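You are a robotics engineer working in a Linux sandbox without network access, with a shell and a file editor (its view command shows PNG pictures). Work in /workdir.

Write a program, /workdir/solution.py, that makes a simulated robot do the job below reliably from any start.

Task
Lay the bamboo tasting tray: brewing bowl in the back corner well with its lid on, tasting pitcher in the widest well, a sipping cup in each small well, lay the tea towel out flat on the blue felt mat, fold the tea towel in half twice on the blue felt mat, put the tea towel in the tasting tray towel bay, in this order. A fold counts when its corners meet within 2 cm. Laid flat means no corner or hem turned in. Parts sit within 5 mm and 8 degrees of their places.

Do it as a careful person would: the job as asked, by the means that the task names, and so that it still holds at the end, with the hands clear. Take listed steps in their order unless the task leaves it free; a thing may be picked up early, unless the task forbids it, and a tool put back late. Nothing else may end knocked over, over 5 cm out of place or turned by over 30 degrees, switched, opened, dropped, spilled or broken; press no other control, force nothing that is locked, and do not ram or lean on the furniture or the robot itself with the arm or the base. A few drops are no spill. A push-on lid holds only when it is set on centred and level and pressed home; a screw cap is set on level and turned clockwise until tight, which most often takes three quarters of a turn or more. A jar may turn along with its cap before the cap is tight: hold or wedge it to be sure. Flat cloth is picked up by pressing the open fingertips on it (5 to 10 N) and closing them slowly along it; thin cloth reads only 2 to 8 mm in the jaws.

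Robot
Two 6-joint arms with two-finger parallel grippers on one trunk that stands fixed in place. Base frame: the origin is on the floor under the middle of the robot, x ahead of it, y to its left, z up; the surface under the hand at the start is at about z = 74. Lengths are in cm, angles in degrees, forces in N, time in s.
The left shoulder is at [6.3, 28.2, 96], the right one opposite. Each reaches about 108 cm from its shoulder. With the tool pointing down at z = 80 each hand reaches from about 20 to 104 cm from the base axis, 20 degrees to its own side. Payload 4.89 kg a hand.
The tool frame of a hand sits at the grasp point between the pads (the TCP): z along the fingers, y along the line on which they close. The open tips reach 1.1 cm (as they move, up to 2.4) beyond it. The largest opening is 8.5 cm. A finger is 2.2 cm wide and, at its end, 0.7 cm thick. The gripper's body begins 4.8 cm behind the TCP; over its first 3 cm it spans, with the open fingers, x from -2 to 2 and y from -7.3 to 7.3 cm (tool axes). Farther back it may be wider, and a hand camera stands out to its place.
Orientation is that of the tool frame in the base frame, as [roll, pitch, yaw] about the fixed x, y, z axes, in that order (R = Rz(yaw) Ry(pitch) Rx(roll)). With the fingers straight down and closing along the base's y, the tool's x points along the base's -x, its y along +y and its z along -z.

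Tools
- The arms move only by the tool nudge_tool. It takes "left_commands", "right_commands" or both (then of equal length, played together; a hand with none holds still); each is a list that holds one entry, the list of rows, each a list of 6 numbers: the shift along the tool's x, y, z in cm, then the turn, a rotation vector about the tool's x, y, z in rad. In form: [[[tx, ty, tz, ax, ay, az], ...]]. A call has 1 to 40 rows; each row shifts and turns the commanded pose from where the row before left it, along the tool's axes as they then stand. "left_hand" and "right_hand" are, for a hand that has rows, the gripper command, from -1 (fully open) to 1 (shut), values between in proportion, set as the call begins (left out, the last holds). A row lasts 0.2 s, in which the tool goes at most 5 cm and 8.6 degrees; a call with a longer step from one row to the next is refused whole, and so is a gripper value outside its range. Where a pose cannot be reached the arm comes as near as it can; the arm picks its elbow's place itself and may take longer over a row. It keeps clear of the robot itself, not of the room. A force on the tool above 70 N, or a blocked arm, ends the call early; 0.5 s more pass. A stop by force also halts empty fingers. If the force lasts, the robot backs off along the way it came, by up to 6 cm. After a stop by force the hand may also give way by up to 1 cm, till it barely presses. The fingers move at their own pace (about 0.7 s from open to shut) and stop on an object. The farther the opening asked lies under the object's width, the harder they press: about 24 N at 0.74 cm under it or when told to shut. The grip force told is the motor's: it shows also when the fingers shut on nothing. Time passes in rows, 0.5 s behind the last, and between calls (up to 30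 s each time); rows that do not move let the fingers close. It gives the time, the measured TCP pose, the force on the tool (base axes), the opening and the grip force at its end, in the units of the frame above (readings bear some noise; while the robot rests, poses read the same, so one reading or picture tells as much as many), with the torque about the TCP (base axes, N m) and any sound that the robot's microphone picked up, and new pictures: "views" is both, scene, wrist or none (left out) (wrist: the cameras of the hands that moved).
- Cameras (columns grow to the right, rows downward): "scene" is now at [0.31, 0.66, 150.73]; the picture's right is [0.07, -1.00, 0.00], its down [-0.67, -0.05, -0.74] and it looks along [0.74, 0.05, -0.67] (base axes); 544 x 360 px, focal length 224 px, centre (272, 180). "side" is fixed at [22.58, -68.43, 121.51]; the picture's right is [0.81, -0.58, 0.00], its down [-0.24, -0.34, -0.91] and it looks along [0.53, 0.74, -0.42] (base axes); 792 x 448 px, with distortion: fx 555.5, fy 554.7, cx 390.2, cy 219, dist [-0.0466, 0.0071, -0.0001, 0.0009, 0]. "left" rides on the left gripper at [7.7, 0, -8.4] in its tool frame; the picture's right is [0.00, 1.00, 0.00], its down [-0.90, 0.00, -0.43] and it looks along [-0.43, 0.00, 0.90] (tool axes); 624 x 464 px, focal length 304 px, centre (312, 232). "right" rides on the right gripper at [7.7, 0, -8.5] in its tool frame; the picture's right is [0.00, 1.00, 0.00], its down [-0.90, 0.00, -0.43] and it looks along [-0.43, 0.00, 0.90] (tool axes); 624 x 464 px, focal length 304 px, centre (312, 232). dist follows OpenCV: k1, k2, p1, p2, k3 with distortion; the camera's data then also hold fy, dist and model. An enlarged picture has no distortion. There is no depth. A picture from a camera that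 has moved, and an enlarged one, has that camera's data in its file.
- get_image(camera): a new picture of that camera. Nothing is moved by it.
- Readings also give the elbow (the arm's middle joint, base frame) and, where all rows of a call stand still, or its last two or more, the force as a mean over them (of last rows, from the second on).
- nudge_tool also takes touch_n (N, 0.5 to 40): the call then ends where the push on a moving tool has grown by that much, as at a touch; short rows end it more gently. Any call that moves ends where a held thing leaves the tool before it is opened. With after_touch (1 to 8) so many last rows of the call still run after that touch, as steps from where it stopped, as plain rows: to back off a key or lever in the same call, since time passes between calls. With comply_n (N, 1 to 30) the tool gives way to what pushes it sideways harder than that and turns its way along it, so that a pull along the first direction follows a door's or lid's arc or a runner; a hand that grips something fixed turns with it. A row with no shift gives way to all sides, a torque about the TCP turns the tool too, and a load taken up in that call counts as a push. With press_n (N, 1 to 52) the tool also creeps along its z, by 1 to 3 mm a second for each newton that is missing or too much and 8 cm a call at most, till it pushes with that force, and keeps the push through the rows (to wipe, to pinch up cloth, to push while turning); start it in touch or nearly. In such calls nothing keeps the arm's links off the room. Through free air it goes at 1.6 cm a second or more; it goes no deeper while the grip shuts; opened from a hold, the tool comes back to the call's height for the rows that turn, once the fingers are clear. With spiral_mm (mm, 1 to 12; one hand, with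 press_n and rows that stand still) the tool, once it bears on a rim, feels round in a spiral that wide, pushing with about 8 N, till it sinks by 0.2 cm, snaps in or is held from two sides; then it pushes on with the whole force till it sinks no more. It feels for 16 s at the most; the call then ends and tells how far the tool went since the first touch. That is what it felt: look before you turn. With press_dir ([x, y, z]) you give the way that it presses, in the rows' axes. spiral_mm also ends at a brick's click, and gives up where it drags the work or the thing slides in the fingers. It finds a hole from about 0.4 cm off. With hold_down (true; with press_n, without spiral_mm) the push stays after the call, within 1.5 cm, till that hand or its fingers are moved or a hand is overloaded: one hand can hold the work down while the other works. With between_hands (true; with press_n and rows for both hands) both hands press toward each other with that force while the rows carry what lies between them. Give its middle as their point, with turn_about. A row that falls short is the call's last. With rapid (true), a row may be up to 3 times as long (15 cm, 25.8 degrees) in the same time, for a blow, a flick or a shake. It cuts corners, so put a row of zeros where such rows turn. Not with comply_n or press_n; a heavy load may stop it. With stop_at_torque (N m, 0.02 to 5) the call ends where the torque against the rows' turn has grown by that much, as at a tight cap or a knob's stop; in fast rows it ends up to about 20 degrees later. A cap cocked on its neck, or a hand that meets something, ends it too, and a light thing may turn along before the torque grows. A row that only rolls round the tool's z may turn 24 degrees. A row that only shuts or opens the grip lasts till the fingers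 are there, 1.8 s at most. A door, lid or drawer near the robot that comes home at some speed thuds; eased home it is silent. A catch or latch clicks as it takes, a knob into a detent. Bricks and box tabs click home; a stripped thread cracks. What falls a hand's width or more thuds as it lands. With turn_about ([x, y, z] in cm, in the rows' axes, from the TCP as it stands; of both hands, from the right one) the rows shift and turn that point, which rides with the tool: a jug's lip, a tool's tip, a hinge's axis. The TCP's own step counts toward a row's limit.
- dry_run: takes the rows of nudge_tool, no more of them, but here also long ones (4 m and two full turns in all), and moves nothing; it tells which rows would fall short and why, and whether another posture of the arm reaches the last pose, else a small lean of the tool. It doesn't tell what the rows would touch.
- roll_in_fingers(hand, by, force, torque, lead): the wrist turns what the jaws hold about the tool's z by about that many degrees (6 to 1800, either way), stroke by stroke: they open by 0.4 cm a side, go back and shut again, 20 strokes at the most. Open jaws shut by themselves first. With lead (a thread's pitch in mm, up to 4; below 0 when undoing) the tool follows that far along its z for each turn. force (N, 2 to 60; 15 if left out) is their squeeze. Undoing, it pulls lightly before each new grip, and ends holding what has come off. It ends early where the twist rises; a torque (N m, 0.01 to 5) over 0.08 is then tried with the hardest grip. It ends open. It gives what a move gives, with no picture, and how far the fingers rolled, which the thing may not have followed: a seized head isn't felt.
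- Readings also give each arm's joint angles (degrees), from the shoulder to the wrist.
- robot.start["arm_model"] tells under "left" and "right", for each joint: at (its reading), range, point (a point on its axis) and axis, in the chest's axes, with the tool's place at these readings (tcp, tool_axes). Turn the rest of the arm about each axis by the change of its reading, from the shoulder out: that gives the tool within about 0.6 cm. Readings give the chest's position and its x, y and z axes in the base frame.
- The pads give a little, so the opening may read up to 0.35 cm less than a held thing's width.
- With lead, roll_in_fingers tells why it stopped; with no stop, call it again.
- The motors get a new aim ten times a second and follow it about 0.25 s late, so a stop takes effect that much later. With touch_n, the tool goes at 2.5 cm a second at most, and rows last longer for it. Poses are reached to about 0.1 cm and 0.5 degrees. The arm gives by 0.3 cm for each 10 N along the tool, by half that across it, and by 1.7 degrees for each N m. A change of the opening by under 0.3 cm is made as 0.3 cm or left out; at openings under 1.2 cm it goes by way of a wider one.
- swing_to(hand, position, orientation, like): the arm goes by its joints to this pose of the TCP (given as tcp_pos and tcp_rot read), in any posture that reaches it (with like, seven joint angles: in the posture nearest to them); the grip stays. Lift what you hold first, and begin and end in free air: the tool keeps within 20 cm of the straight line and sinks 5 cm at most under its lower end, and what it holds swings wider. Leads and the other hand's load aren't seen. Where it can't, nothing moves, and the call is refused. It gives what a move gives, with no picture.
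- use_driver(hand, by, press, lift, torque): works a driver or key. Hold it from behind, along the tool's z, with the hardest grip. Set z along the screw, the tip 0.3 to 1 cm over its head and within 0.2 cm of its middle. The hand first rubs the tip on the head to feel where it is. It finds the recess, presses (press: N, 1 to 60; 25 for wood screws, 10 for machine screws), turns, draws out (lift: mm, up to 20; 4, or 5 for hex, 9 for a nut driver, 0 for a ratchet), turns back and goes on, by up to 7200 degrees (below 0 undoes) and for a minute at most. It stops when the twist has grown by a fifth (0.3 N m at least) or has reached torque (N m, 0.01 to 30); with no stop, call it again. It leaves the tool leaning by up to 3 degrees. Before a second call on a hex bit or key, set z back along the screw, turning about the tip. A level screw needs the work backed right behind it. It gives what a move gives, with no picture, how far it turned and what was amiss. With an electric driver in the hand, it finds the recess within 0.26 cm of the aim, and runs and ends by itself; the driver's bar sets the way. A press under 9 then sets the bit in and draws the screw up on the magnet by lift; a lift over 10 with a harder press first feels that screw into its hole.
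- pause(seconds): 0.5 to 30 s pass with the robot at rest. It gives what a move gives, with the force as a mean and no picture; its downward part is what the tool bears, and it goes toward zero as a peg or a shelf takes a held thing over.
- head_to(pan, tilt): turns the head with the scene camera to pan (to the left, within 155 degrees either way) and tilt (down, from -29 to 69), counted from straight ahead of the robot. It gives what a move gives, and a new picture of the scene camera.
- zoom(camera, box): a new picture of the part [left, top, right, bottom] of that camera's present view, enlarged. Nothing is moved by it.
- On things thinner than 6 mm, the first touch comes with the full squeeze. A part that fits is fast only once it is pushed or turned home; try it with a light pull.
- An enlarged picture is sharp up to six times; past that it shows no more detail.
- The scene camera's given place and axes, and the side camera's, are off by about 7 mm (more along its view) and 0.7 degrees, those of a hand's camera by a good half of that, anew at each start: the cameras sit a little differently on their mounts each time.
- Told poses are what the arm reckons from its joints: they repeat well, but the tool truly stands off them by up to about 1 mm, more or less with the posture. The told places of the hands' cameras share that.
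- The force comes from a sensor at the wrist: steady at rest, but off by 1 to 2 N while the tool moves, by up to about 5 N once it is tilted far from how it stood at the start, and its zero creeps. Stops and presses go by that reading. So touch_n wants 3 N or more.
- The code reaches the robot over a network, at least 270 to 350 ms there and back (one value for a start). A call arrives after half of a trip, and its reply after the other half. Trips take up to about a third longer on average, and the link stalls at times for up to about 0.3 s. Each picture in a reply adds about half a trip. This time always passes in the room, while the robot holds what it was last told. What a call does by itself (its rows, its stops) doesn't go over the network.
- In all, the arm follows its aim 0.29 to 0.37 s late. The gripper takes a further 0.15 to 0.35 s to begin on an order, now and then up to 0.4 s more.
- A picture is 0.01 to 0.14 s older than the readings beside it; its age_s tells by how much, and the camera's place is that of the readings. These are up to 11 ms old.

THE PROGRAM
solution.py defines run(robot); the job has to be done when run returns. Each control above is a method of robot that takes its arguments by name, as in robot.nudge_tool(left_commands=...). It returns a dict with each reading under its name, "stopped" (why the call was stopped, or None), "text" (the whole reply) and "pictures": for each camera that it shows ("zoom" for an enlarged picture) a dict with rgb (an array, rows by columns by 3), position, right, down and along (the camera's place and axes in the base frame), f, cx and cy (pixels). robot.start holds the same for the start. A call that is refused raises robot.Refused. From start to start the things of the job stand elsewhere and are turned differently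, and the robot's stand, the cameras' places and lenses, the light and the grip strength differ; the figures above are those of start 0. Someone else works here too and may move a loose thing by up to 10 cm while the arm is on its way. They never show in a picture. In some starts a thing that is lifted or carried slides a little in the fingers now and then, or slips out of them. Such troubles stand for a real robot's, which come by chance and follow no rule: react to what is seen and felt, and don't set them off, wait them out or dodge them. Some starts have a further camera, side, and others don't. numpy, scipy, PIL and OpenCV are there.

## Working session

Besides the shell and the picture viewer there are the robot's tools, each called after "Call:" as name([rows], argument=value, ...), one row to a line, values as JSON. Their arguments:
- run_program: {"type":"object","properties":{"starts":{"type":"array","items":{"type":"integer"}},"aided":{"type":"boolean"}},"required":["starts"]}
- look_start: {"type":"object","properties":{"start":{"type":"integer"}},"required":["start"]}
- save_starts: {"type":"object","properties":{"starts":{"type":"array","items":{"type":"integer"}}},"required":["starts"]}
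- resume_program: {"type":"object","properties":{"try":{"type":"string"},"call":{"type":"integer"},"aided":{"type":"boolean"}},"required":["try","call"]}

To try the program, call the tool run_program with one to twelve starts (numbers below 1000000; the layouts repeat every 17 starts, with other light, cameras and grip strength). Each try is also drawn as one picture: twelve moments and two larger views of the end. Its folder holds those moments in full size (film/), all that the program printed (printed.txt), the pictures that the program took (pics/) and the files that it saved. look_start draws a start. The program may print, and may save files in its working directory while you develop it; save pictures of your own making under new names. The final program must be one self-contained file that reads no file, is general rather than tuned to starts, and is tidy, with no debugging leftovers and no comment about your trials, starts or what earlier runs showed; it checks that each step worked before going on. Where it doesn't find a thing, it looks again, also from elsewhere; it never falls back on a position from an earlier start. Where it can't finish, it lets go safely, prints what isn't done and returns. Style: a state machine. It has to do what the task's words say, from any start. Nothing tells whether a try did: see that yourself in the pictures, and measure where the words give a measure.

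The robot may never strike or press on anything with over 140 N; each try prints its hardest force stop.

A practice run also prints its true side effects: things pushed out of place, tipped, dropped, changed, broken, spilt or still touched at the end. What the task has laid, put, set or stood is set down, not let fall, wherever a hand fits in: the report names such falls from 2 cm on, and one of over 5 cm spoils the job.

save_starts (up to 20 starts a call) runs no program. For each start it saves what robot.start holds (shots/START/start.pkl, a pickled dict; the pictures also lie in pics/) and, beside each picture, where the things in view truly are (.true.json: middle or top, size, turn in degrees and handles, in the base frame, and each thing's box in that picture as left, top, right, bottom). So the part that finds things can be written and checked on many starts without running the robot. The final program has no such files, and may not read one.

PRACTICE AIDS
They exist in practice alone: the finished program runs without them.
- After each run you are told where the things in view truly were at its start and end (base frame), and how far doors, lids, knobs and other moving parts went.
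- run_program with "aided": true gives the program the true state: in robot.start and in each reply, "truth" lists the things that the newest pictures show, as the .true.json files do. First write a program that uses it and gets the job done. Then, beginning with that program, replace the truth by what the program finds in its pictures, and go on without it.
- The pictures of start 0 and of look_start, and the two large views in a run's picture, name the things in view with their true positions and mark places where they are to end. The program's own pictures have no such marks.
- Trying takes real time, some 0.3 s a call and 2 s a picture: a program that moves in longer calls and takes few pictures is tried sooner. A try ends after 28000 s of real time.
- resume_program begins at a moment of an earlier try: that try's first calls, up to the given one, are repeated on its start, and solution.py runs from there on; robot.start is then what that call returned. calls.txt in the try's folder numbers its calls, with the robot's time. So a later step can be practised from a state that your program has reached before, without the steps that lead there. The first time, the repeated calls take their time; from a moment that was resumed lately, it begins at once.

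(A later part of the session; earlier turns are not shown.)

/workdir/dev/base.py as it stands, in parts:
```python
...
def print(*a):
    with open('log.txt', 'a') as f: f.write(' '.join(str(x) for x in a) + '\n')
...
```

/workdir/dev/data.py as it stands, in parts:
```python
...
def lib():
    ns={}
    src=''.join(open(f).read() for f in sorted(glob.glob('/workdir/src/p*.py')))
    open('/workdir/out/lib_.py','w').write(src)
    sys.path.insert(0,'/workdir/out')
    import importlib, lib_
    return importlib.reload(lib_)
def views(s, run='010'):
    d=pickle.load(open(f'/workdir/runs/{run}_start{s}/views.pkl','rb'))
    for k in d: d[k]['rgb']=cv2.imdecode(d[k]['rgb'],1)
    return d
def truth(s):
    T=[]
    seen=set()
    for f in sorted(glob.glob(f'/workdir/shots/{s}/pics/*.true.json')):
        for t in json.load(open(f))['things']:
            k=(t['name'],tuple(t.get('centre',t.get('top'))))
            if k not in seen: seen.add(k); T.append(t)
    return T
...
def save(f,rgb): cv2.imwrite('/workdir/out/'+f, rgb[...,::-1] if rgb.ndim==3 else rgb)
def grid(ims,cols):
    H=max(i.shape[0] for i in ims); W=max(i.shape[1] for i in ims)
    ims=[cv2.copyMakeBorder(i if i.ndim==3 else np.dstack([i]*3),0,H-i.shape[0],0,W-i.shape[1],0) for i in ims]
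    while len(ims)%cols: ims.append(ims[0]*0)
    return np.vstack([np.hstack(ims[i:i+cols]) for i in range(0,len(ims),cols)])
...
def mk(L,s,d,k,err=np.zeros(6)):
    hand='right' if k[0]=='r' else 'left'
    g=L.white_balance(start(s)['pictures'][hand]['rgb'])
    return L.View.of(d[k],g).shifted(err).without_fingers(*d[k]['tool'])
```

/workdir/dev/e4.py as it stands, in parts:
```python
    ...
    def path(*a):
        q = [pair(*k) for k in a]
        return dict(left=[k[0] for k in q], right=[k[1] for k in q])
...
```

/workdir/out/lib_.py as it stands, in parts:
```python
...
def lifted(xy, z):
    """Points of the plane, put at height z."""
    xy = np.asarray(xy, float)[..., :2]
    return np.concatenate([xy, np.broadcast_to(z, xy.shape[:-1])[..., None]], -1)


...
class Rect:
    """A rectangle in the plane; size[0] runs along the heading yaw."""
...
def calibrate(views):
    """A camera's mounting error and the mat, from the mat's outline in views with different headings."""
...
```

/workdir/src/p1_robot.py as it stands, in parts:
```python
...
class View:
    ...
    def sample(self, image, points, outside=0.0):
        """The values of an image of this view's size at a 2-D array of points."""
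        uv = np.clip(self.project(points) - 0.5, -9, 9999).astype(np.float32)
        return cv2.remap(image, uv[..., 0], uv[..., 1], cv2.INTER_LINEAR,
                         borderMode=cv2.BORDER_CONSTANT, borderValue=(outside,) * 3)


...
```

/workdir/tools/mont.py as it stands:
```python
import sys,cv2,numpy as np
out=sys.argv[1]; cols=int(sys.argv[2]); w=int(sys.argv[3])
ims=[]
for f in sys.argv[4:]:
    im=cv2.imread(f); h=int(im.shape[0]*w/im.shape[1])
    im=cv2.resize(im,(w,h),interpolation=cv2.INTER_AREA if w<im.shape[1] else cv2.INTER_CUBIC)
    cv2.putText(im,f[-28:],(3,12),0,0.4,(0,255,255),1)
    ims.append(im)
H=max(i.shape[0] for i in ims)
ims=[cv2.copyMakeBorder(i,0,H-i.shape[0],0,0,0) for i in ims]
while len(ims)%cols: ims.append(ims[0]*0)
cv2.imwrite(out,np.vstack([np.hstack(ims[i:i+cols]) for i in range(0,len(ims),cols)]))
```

View /workdir/out/m.png

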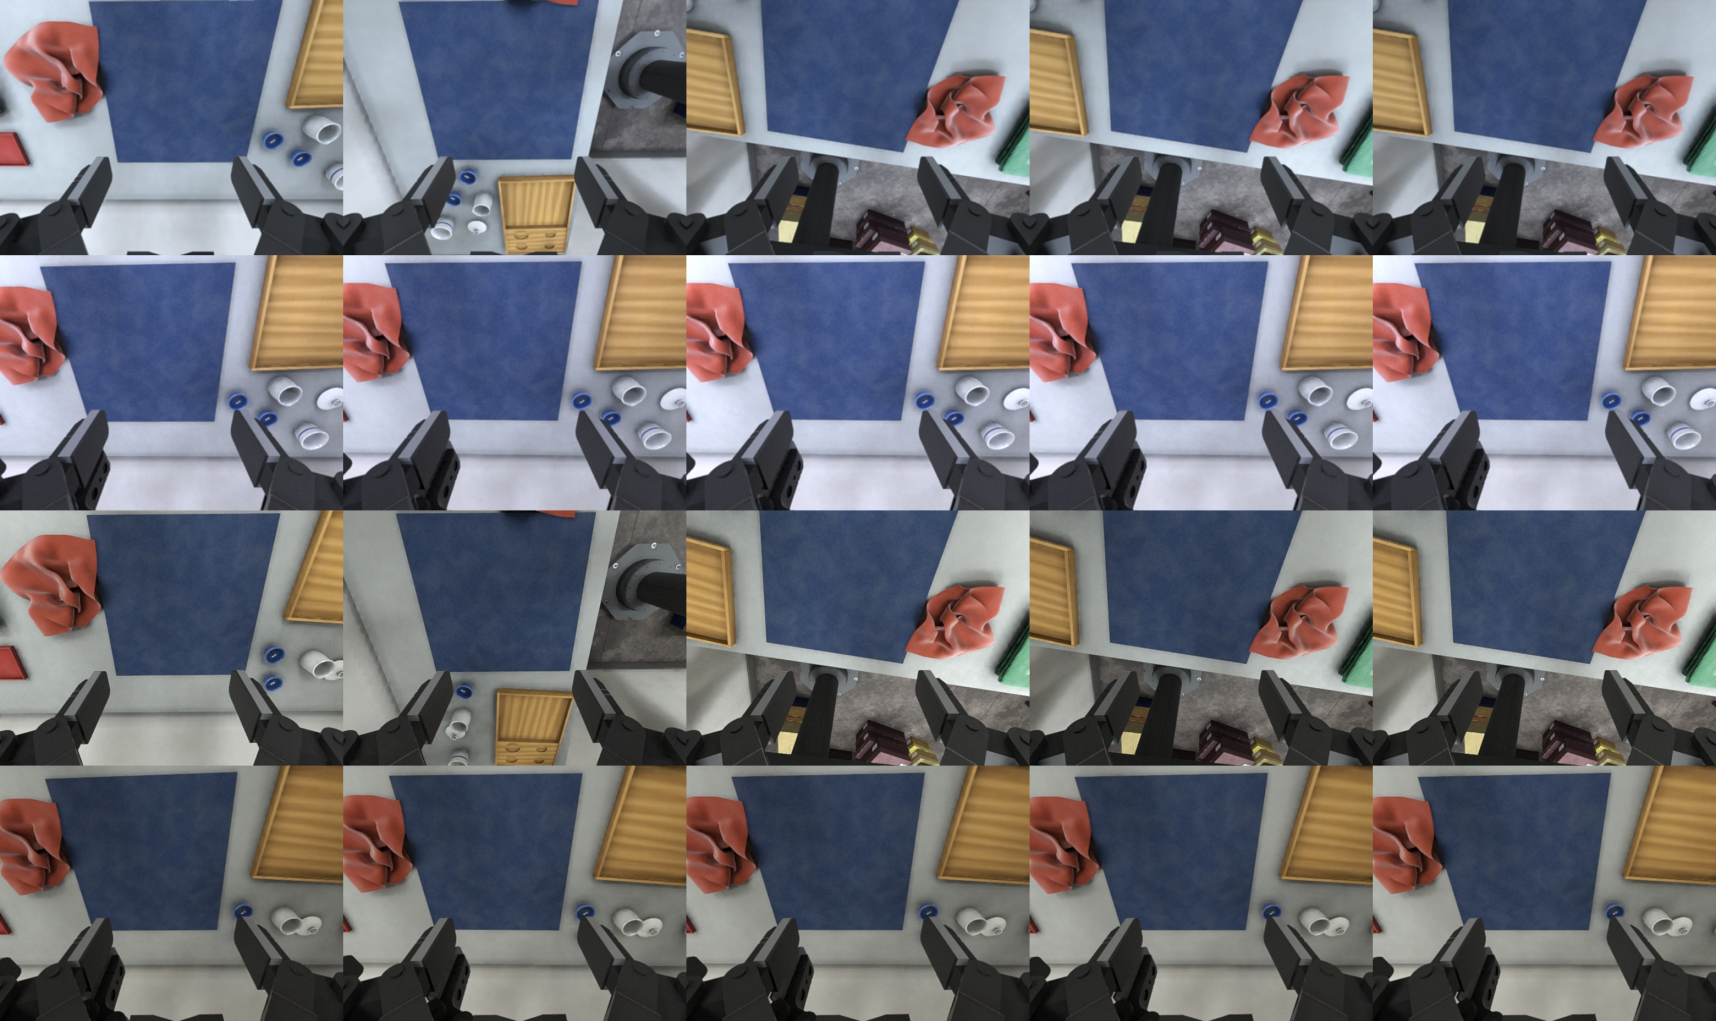

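```bash
cd /workdir && ls runs/010_start4; head -c 1500 runs/010_start4/calls.txt; grep -rh ">" runs/*/log.txt | cut -c1-110 | sort | uniq -c | sort -rn | head -20; for s in 0 1 3 10 11 12; do grep -v pic runs/010_start$s/log.txt | sed -n '6,8p;18,19p' | cut -c1-150; done
```

```text
calls.txt
film
film.png
log.txt
pics
printed.txt
solution.py
views.pkl
1 2.1 s nudge_tool
2 3.5 s nudge_tool
3 3.9 s get_image
4 7.5 s nudge_tool
5 7.9 s get_image
6 11.7 s nudge_tool
7 12.1 s get_image
8 13.5 s nudge_tool
9 13.8 s get_image
10 15.3 s nudge_tool
11 15.6 s get_image
12 17.0 s nudge_tool
13 19.6 s nudge_tool
14 20.0 s get_image
15 21.4 s nudge_tool
16 21.8 s get_image
17 23.2 s nudge_tool
18 23.6 s get_image
19 25.0 s nudge_tool
20 25.3 s get_image
21 26.7 s nudge_tool
22 27.1 s get_image
23 30.1 s nudge_tool
24 30.5 s get_image
25 32.7 s nudge_tool
26 33.1 s get_image
27 36.7 s nudge_tool
28 37.0 s get_image
29 42.9 s nudge_tool
30 43.2 s get_image
31 46.8 s nudge_tool
32 47.2 s get_image
33 49.6 s nudge_tool
34 50.0 s get_image
35 53.6 s nudge_tool
36 54.0 s get_image
37 57.4 s nudge_tool
38 57.7 s get_image
39 60.1 s nudge_tool
40 60.5 s get_image
  [8 t=15.7 19s n=4 ] r [79.91, -8.06, 90.02] F[0.6, -0.1, 0.5] w=8.53 g=0.0 
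  [10 t=19.6 23s n=12 ] r [78.04, -7.99, 88.02] F[0.0, -0.3, 0.6] w=8.53 g=0.0 
  [12 t=22.8 27s n=8 ] r [65.98, -35.96, 102.08] F[-0.3, 0.1, -0.1] w=8.53 g=0.1 
  [31 t=61.4 73s n=21 ] l [90.0, 39.96, 91.98] F[-0.2, 0.4, 0.4] w=8.53 g=0.1 
  [33 t=64.3 77s n=6 ] l [89.99, 20.0, 92.05] F[0.3, 0.2, 0.2] w=8.53 g=0.1 
  [8 t=16.3 20s n=4 ] r [79.98, -8.01, 90.02] F[-0.4, 0.2, 0.3] w=8.52 g=0.0 
  [10 t=20.3 24s n=12 ] r [78.03, -8.02, 88.04] F[-0.1, -0.1, 0.0] w=8.52 g=0.0 
  [12 t=23.7 28s n=8 ] r [65.97, -36.02, 102.0] F[-0.2, 0.3, 0.1] w=8.52 g=0.2 
  [31 t=63.5 74s n=12 ] l [89.95, 39.91, 92.05] F[-0.6, 0.6, -1.1] w=8.52 g=0.0 
  [33 t=66.3 77s n=6 ] l [90.01, 20.03, 91.91] F[0.2, 1.1, -0.3] w=8.52 g=0.2 
  [8 t=15.7 21s n=4 ] r [80.0, -7.92, 89.98] F[0.0, -0.5, -0.4] w=8.52 g=0.0 
  [10 t=19.6 25s n=12 ] r [78.05, -8.01, 88.01] F[0.9, 0.2, -0.4] w=8.52 g=0.1 
  [12 t=22.9 29s n=8 ] r [65.83, -36.01, 101.97] F[-0.2, 0.0, 0.0] w=8.52 g=0.0 
  [31 t=59.4 73s n=21 ] l [89.93, 39.92, 91.95] F[0.0, -0.2, 0.0] w=8.52 g=0.1 
  [33 t=62.2 77s n=6 ] l [89.94, 20.0, 92.05] F[-0.1, -0.4, 0.0] w=8.52 g=0.1 
  [8 t=16.2 18s n=4 ] r [79.99, -8.01, 90.04] F[0.3, -0.4, 0.2] w=8.51 g=0.0 
  [10 t=20.2 22s n=12 ] r [78.03, -7.96, 88.01] F[-0.1, -0.5, -0.3] w=8.51 g=0.0 
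  [12 t=24.3 26s n=8 ] r [66.01, -36.08, 101.9] F[-0.1, 0.0, 0.0] w=8.51 g=0.0 
  [31 t=61.3 75s n=21 ] l [90.01, 39.95, 91.97] F[-0.5, 0.5, 0.2] w=8.51 g=0.1 
  [33 t=64.1 79s n=6 ] l [89.95, 19.96, 91.96] F[-0.8, 1.0, -0.1] w=8.51 g=0.0 
  [8 t=17.4 19s n=4 ] r [80.08, -8.03, 90.02] F[-0.9, 0.8, 0.3] w=8.5 g=0.1 
  [10 t=21.2 24s n=12 ] r [77.97, -7.97, 88.01] F[-0.1, 0.0, -0.3] w=8.5 g=0.1 
  [12 t=24.3 29s n=8 ] r [65.93, -36.02, 101.94] F[-0.5, 0.4, 0.3] w=8.5 g=0.2 
  [31 t=62.0 78s n=21 ] l [89.97, 39.99, 91.96] F[0.6, 0.3, -0.5] w=8.5 g=0.1 
  [33 t=64.7 82s n=6 ] l [89.97, 19.95, 92.07] F[0.8, -0.7, -0.3] w=8.5 g=0.0 
  [8 t=16.0 20s n=4 ] r [79.99, -7.99, 90.03] F[0.2, -0.4, -0.4] w=8.53 g=0.0 
  [10 t=19.9 24s n=12 ] r [78.02, -7.98, 88.01] F[0.2, 0.4, 0.4] w=8.53 g=0.2 
  [12 t=23.1 28s n=8 ] r [65.99, -36.02, 101.97] F[0.3, 0.0, 0.4] w=8.53 g=0.1 
  [31 t=61.9 76s n=21 ] l [90.01, 39.93, 92.0] F[0.7, -0.6, -0.3] w=8.53 g=0.0 
  [33 t=64.7 79s n=6 ] l [89.95, 20.01, 91.97] F[-0.4, -0.5, 0.3] w=8.53 g=0.1 
```

```bash
cd /workdir
sed -i 's/^S=.*/S=[0,1,3,10,11,12]/' dev/data.py
cat >> dev/data.py <<'E'
def errs(): return pickle.load(open('/workdir/out/E.pkl','rb'))
def u8(a): return np.clip(a*255,0,255).astype(np.uint8)
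E
cat > /tmp/a.py <<'E'
import sys,time; sys.path.insert(0,'/workdir/dev')
from data import *
L=lib(); E=errs(); ims=[]
for s in (0,10):
    d=views(s); T={t['name']:t for t in truth(s)}; t=T['bamboo tasting tray']
    r=L.Rect(np.array(t['centre'][:2]),t['yaw']+90,np.array([21.6,35.6]))
    a,b=np.meshgrid(np.arange(12,-12,-.04),np.arange(19,0,-.04),indexing='ij')
    pts=L.lifted(r.centre+np.stack([a,b],-1)@r.axes,75.8)
    for k in ('tray0','tray1','tray2','tray3'):
        v=mk(L,s,d,k,E[s,'l']); ims.append(u8(v.sample(v.rgb,pts)))
save('m.png',grid(ims,4))
E
python3 /tmp/a.py
```

```text
(no output)
```

View /workdir/out/m.png

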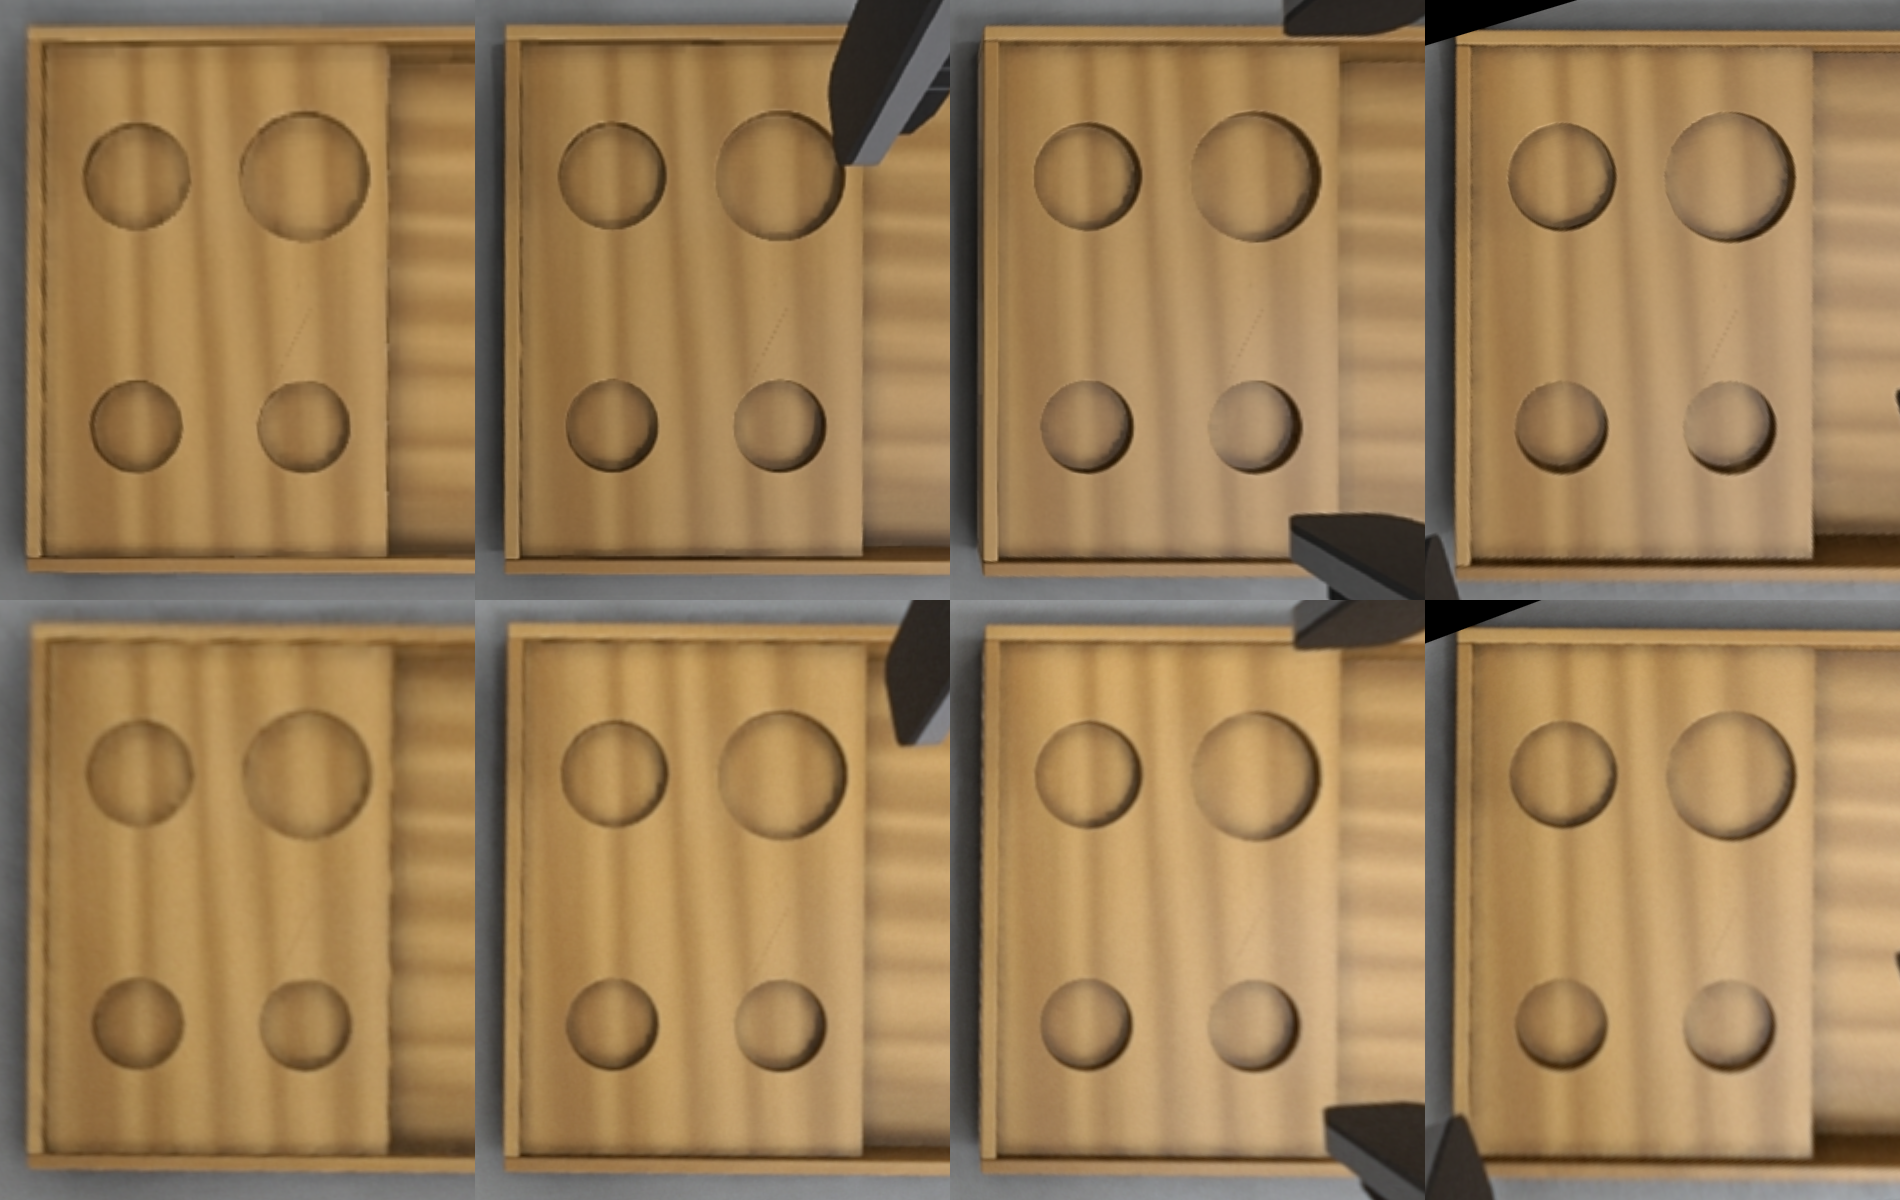

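```bash
cd /workdir && ls start0/pics runs/002_start0/pics && python3 tools/mont.py out/m.png 2 936 start0/pics/000_left.png start0/pics/000_side.png && python3 tools/mont.py out/m2.png 4 468 runs/002_start0/pics/*.png
```

```text
runs/002_start0/pics:
000_left.json
000_left.png
000_right.json
000_right.png
000_scene.json
000_scene.png
000_side.json
000_side.png
001_left.json
001_left.png
001_right.json
001_right.png
002_left.json
002_left.png
003_right.json
003_right.png
004_zoom.json
004_zoom.png
005_zoom.json
005_zoom.png
008_left.json
008_left.png
010_left.json
010_left.png
011_zoom.json
011_zoom.png
012_zoom.json
012_zoom.png
013_zoom.json
013_zoom.png
014_zoom.json
014_zoom.png
015_zoom.json
015_zoom.png
018_scene.json
018_scene.png
019_zoom.json
019_zoom.png

start0/pics:
000_left.json
000_left.png
000_right.json
000_right.png
000_scene.json
000_scene.png
000_side.json
000_side.png
```

View /workdir/out/m.png

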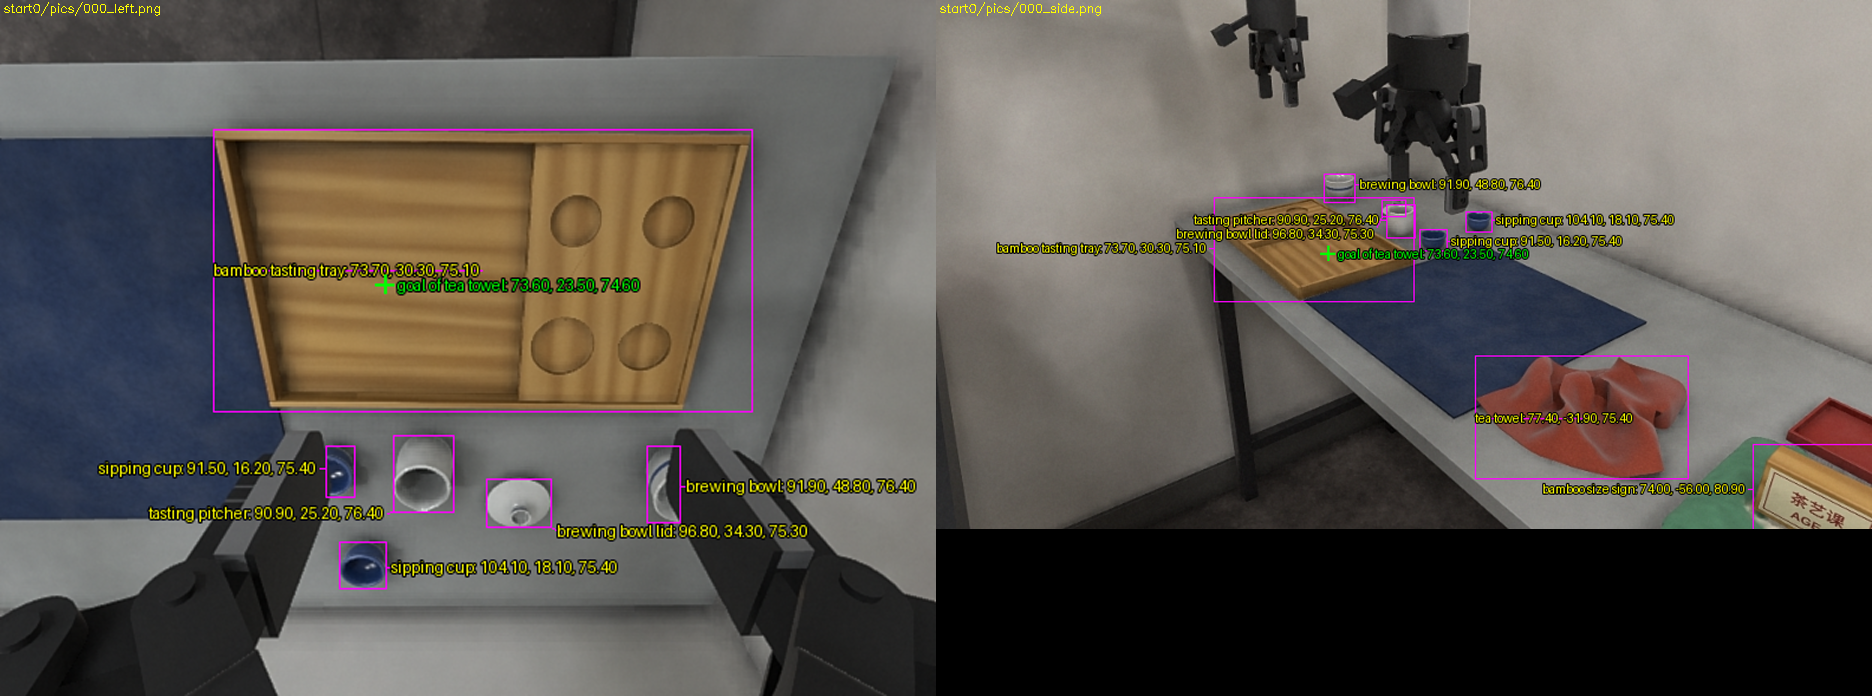

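View /workdir/out/m2.png

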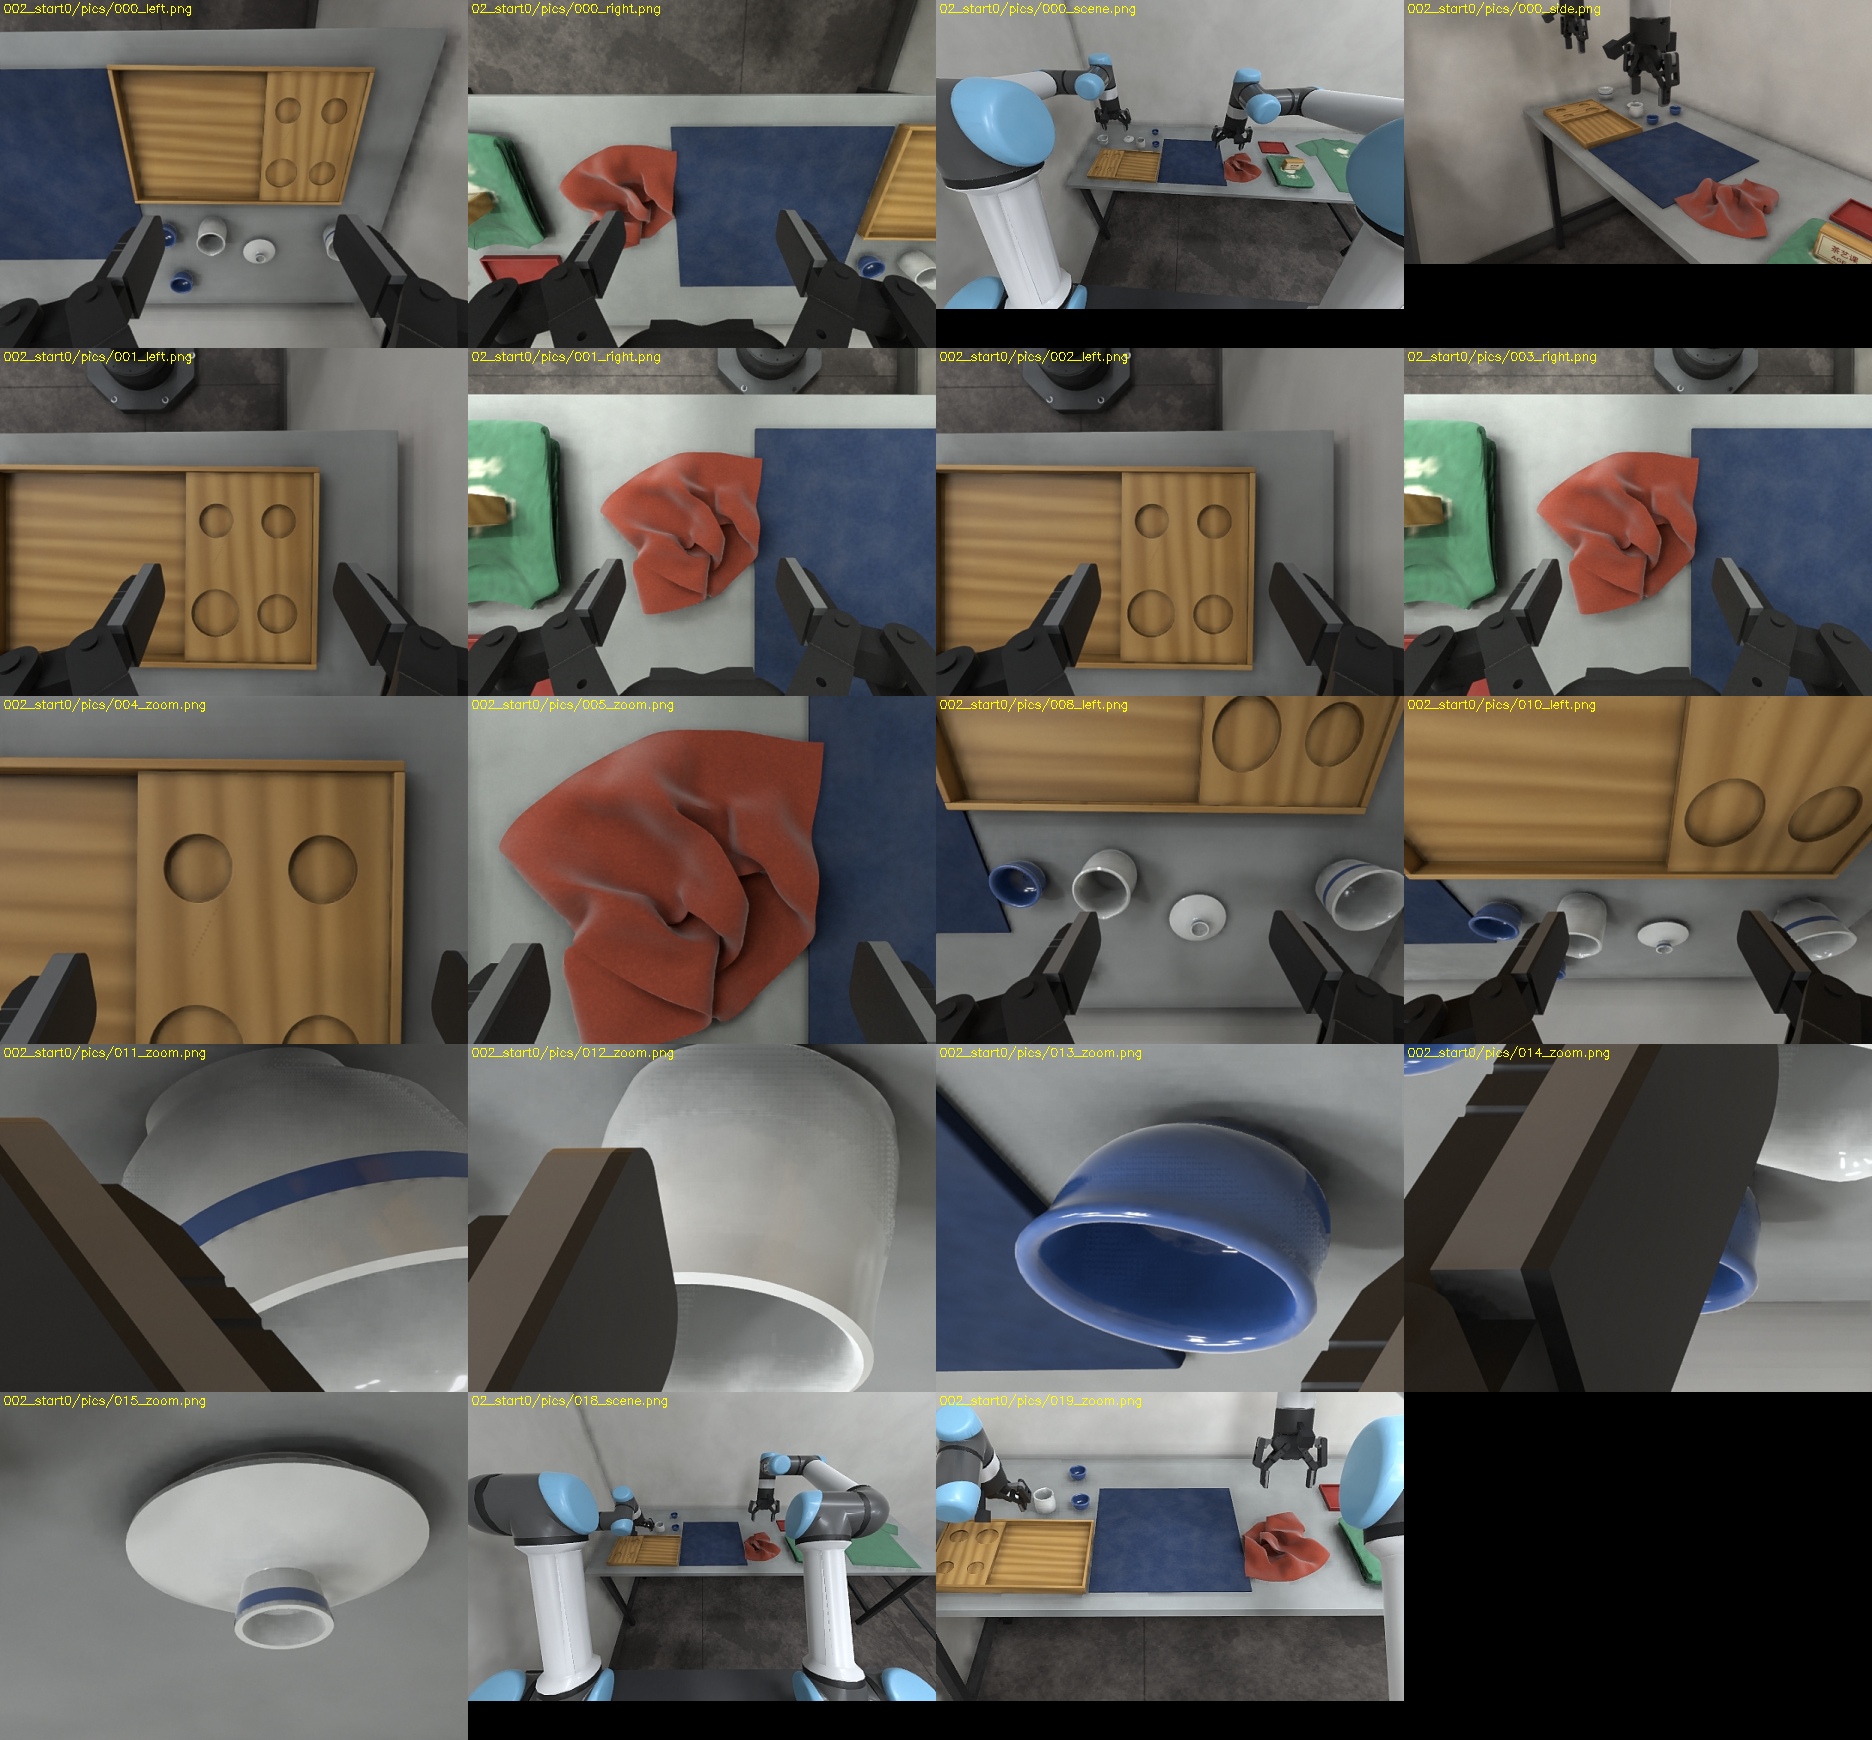

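```bash
cd /workdir && cat > /tmp/a.py <<'E'
import sys,time; sys.path.insert(0,'/workdir/dev')
from data import *
L=lib(); E=errs(); ims=[]
Z={'brewing bowl':78.8,'brewing bowl lid':74.7,'tasting pitcher':78.8,'sipping cup':76.7}
for s in (0,11):
    d=views(s); 
    for t in truth(s):
      if t['name'] in Z and t['centre'][0]<103:
        a,b=np.meshgrid(np.arange(4.6,-4.6,-.04),np.arange(4.6,-4.6,-.04),indexing='ij')
        pts=L.lifted(np.array(t['centre'][:2])+np.stack([a,b],-1),Z[t['name']])
        for k in ('tray0','tray1','tray2','obj0','obj1','obj2','obj3','obj4'):
            v=mk(L,s,d,k,E[s,'l']); im=u8(v.sample(v.rgb,pts)); cv2.drawMarker(im,(115,115),(255,0,0),0,8); ims.append(im)
save('m.png',grid(ims[:64],8))
E
python3 /tmp/a.py
```

```text
(no output)
```

View /workdir/out/m.png

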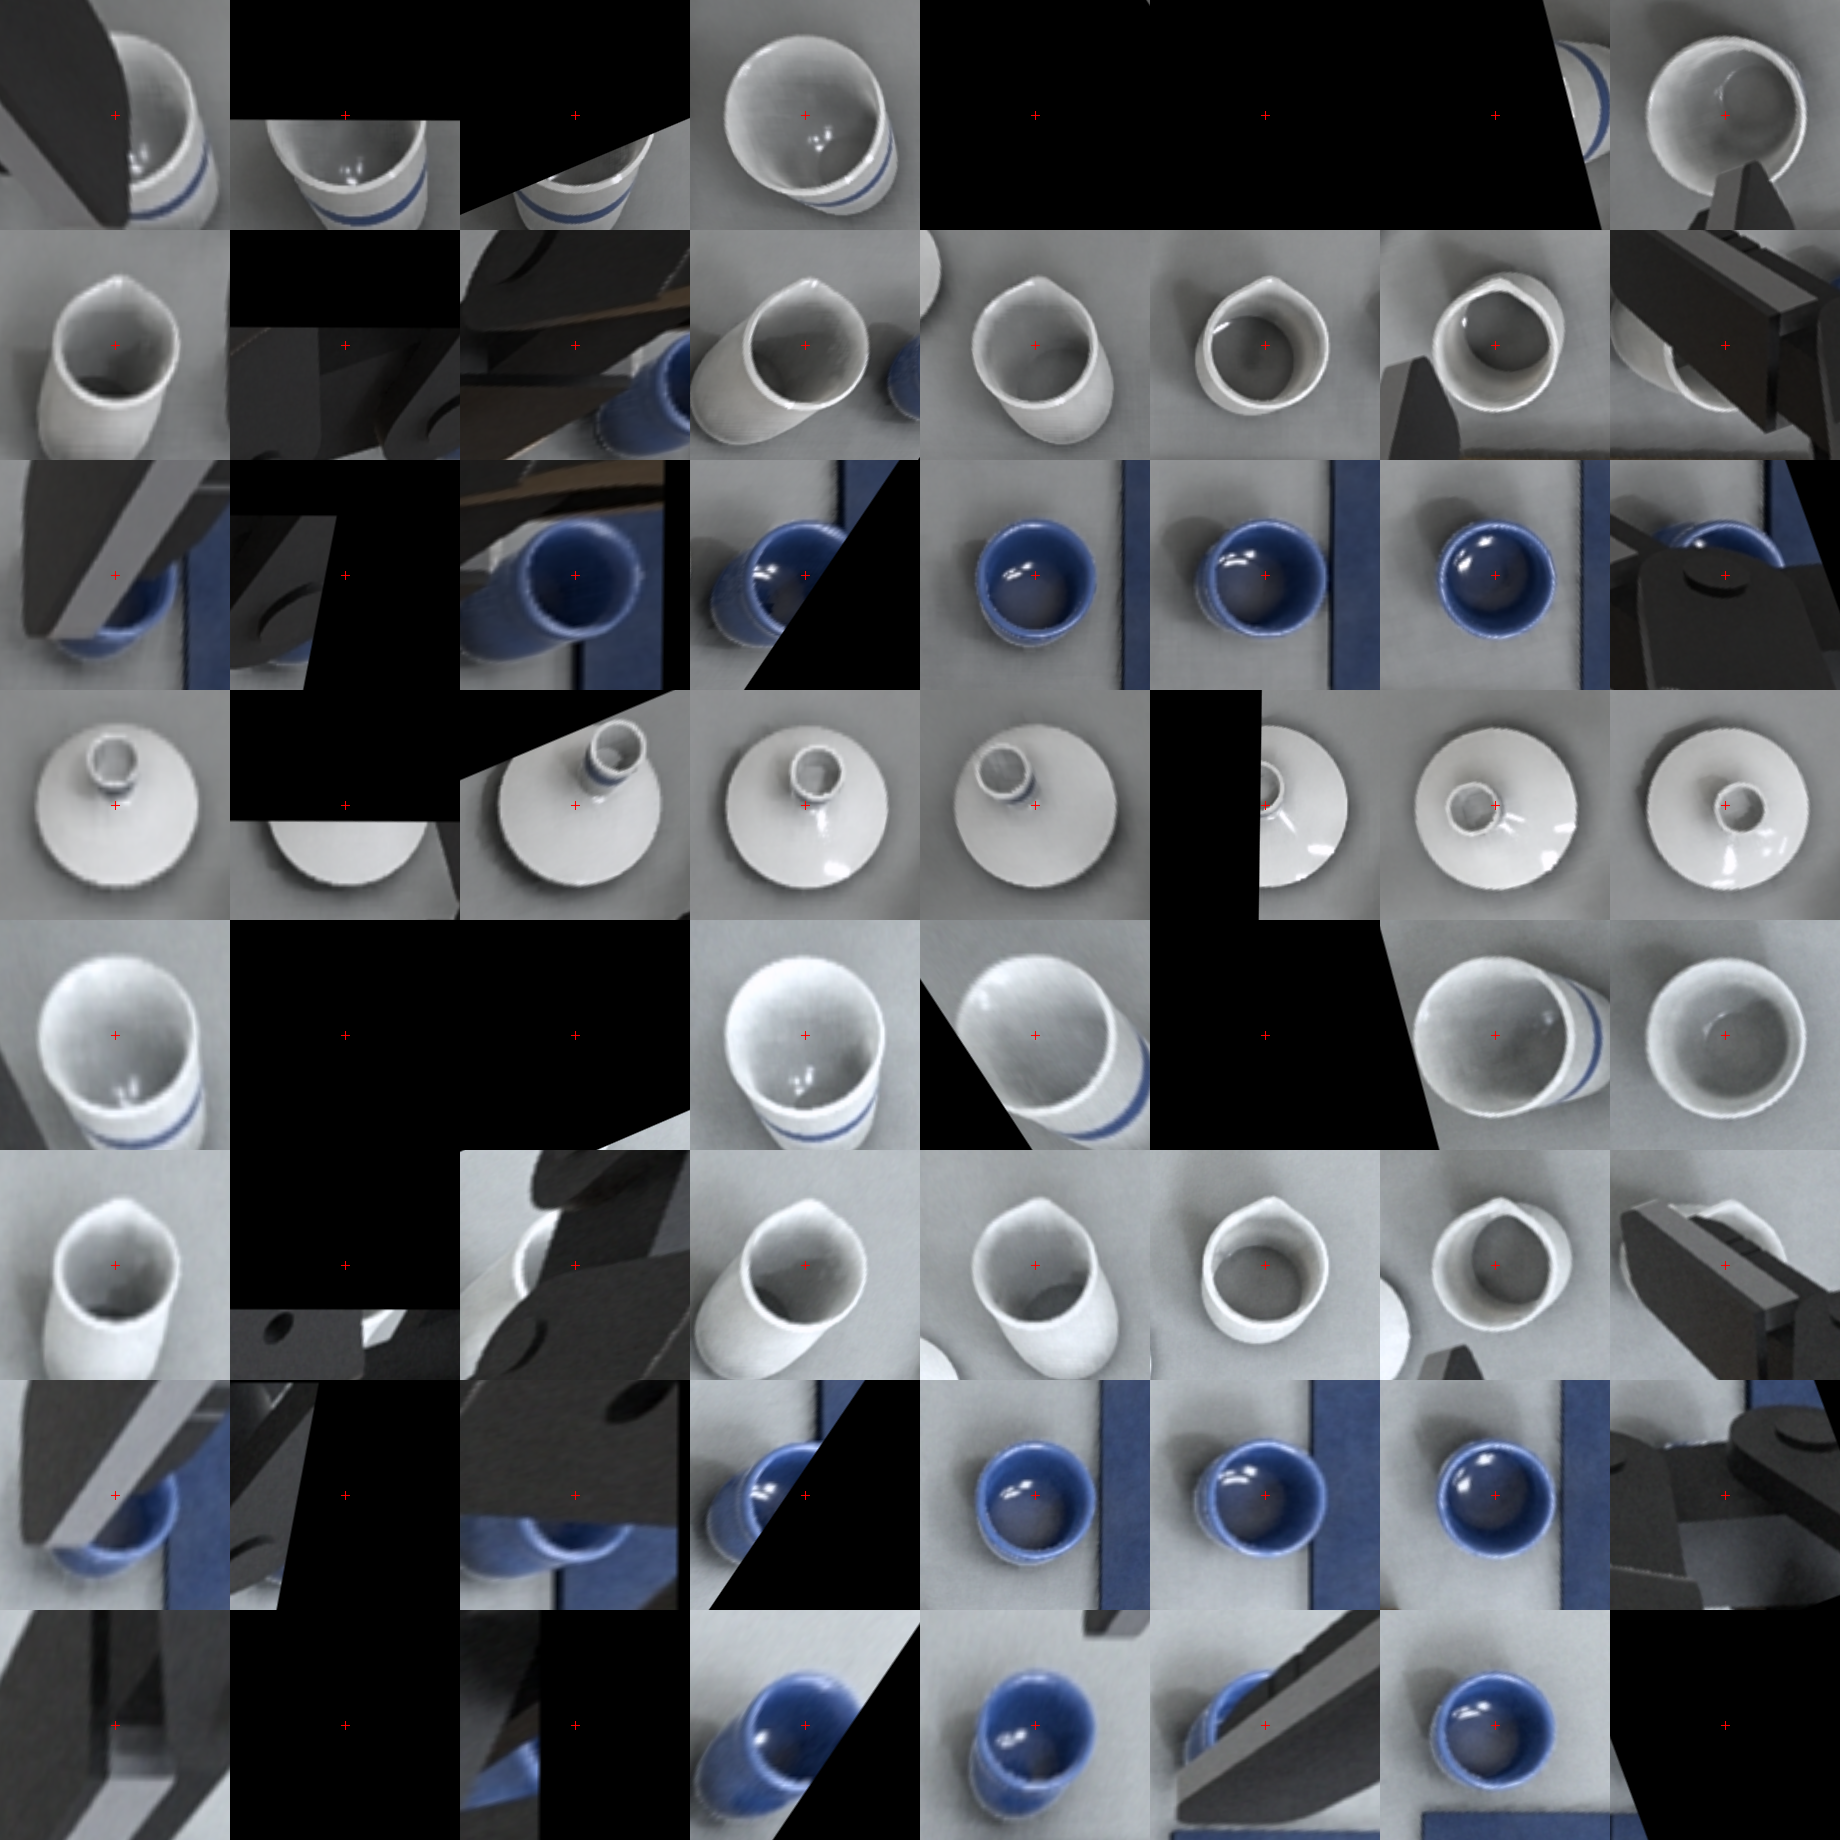

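```bash
cd /workdir && cat > /tmp/a.py <<'E'
import sys,time; sys.path.insert(0,'/workdir/dev')
from data import *
L=lib(); E=errs(); ims=[]
s=0; d=views(s)
a,b=np.meshgrid(np.arange(125,50,-.1),np.arange(70,-10,-.1),indexing='ij')
pts=L.lifted(np.stack([a,b],-1),74.0)
for k in ('obj4','tray0'):
    v=mk(L,s,d,k,E[s,'l']); im=u8(v.sample(v.rgb,pts))
    for x in range(50,126,5): cv2.putText(im,str(x),(0,(125-x)*10+4),0,.35,(255,255,0),1); im[min(749,(125-x)*10),30::6]=(255,0,0)
    for y in range(-10,70,5): cv2.putText(im,str(y),((70-y)*10-8,12),0,.35,(255,255,0),1); im[20::6,min(799,(70-y)*10)]=(255,0,0)
    ims.append(im)
save('m.png',grid(ims,2))
# lid profile from the zoom
import json
j=json.load(open('/workdir/runs/002_start0/pics/015_zoom.json')); print(j)
E
python3 /tmp/a.py
```

```text
{'position': [69.8, 32.05, 89.26], 'right': [0.0047, 1.0, 0.002], 'down': [0.7007, -0.0047, 0.7135], 'along': [0.7135, -0.002, -0.7007], 'f': 1810.0, 'cx': 169.2, 'cy': -321.2, 'age_s': 0.026}
```

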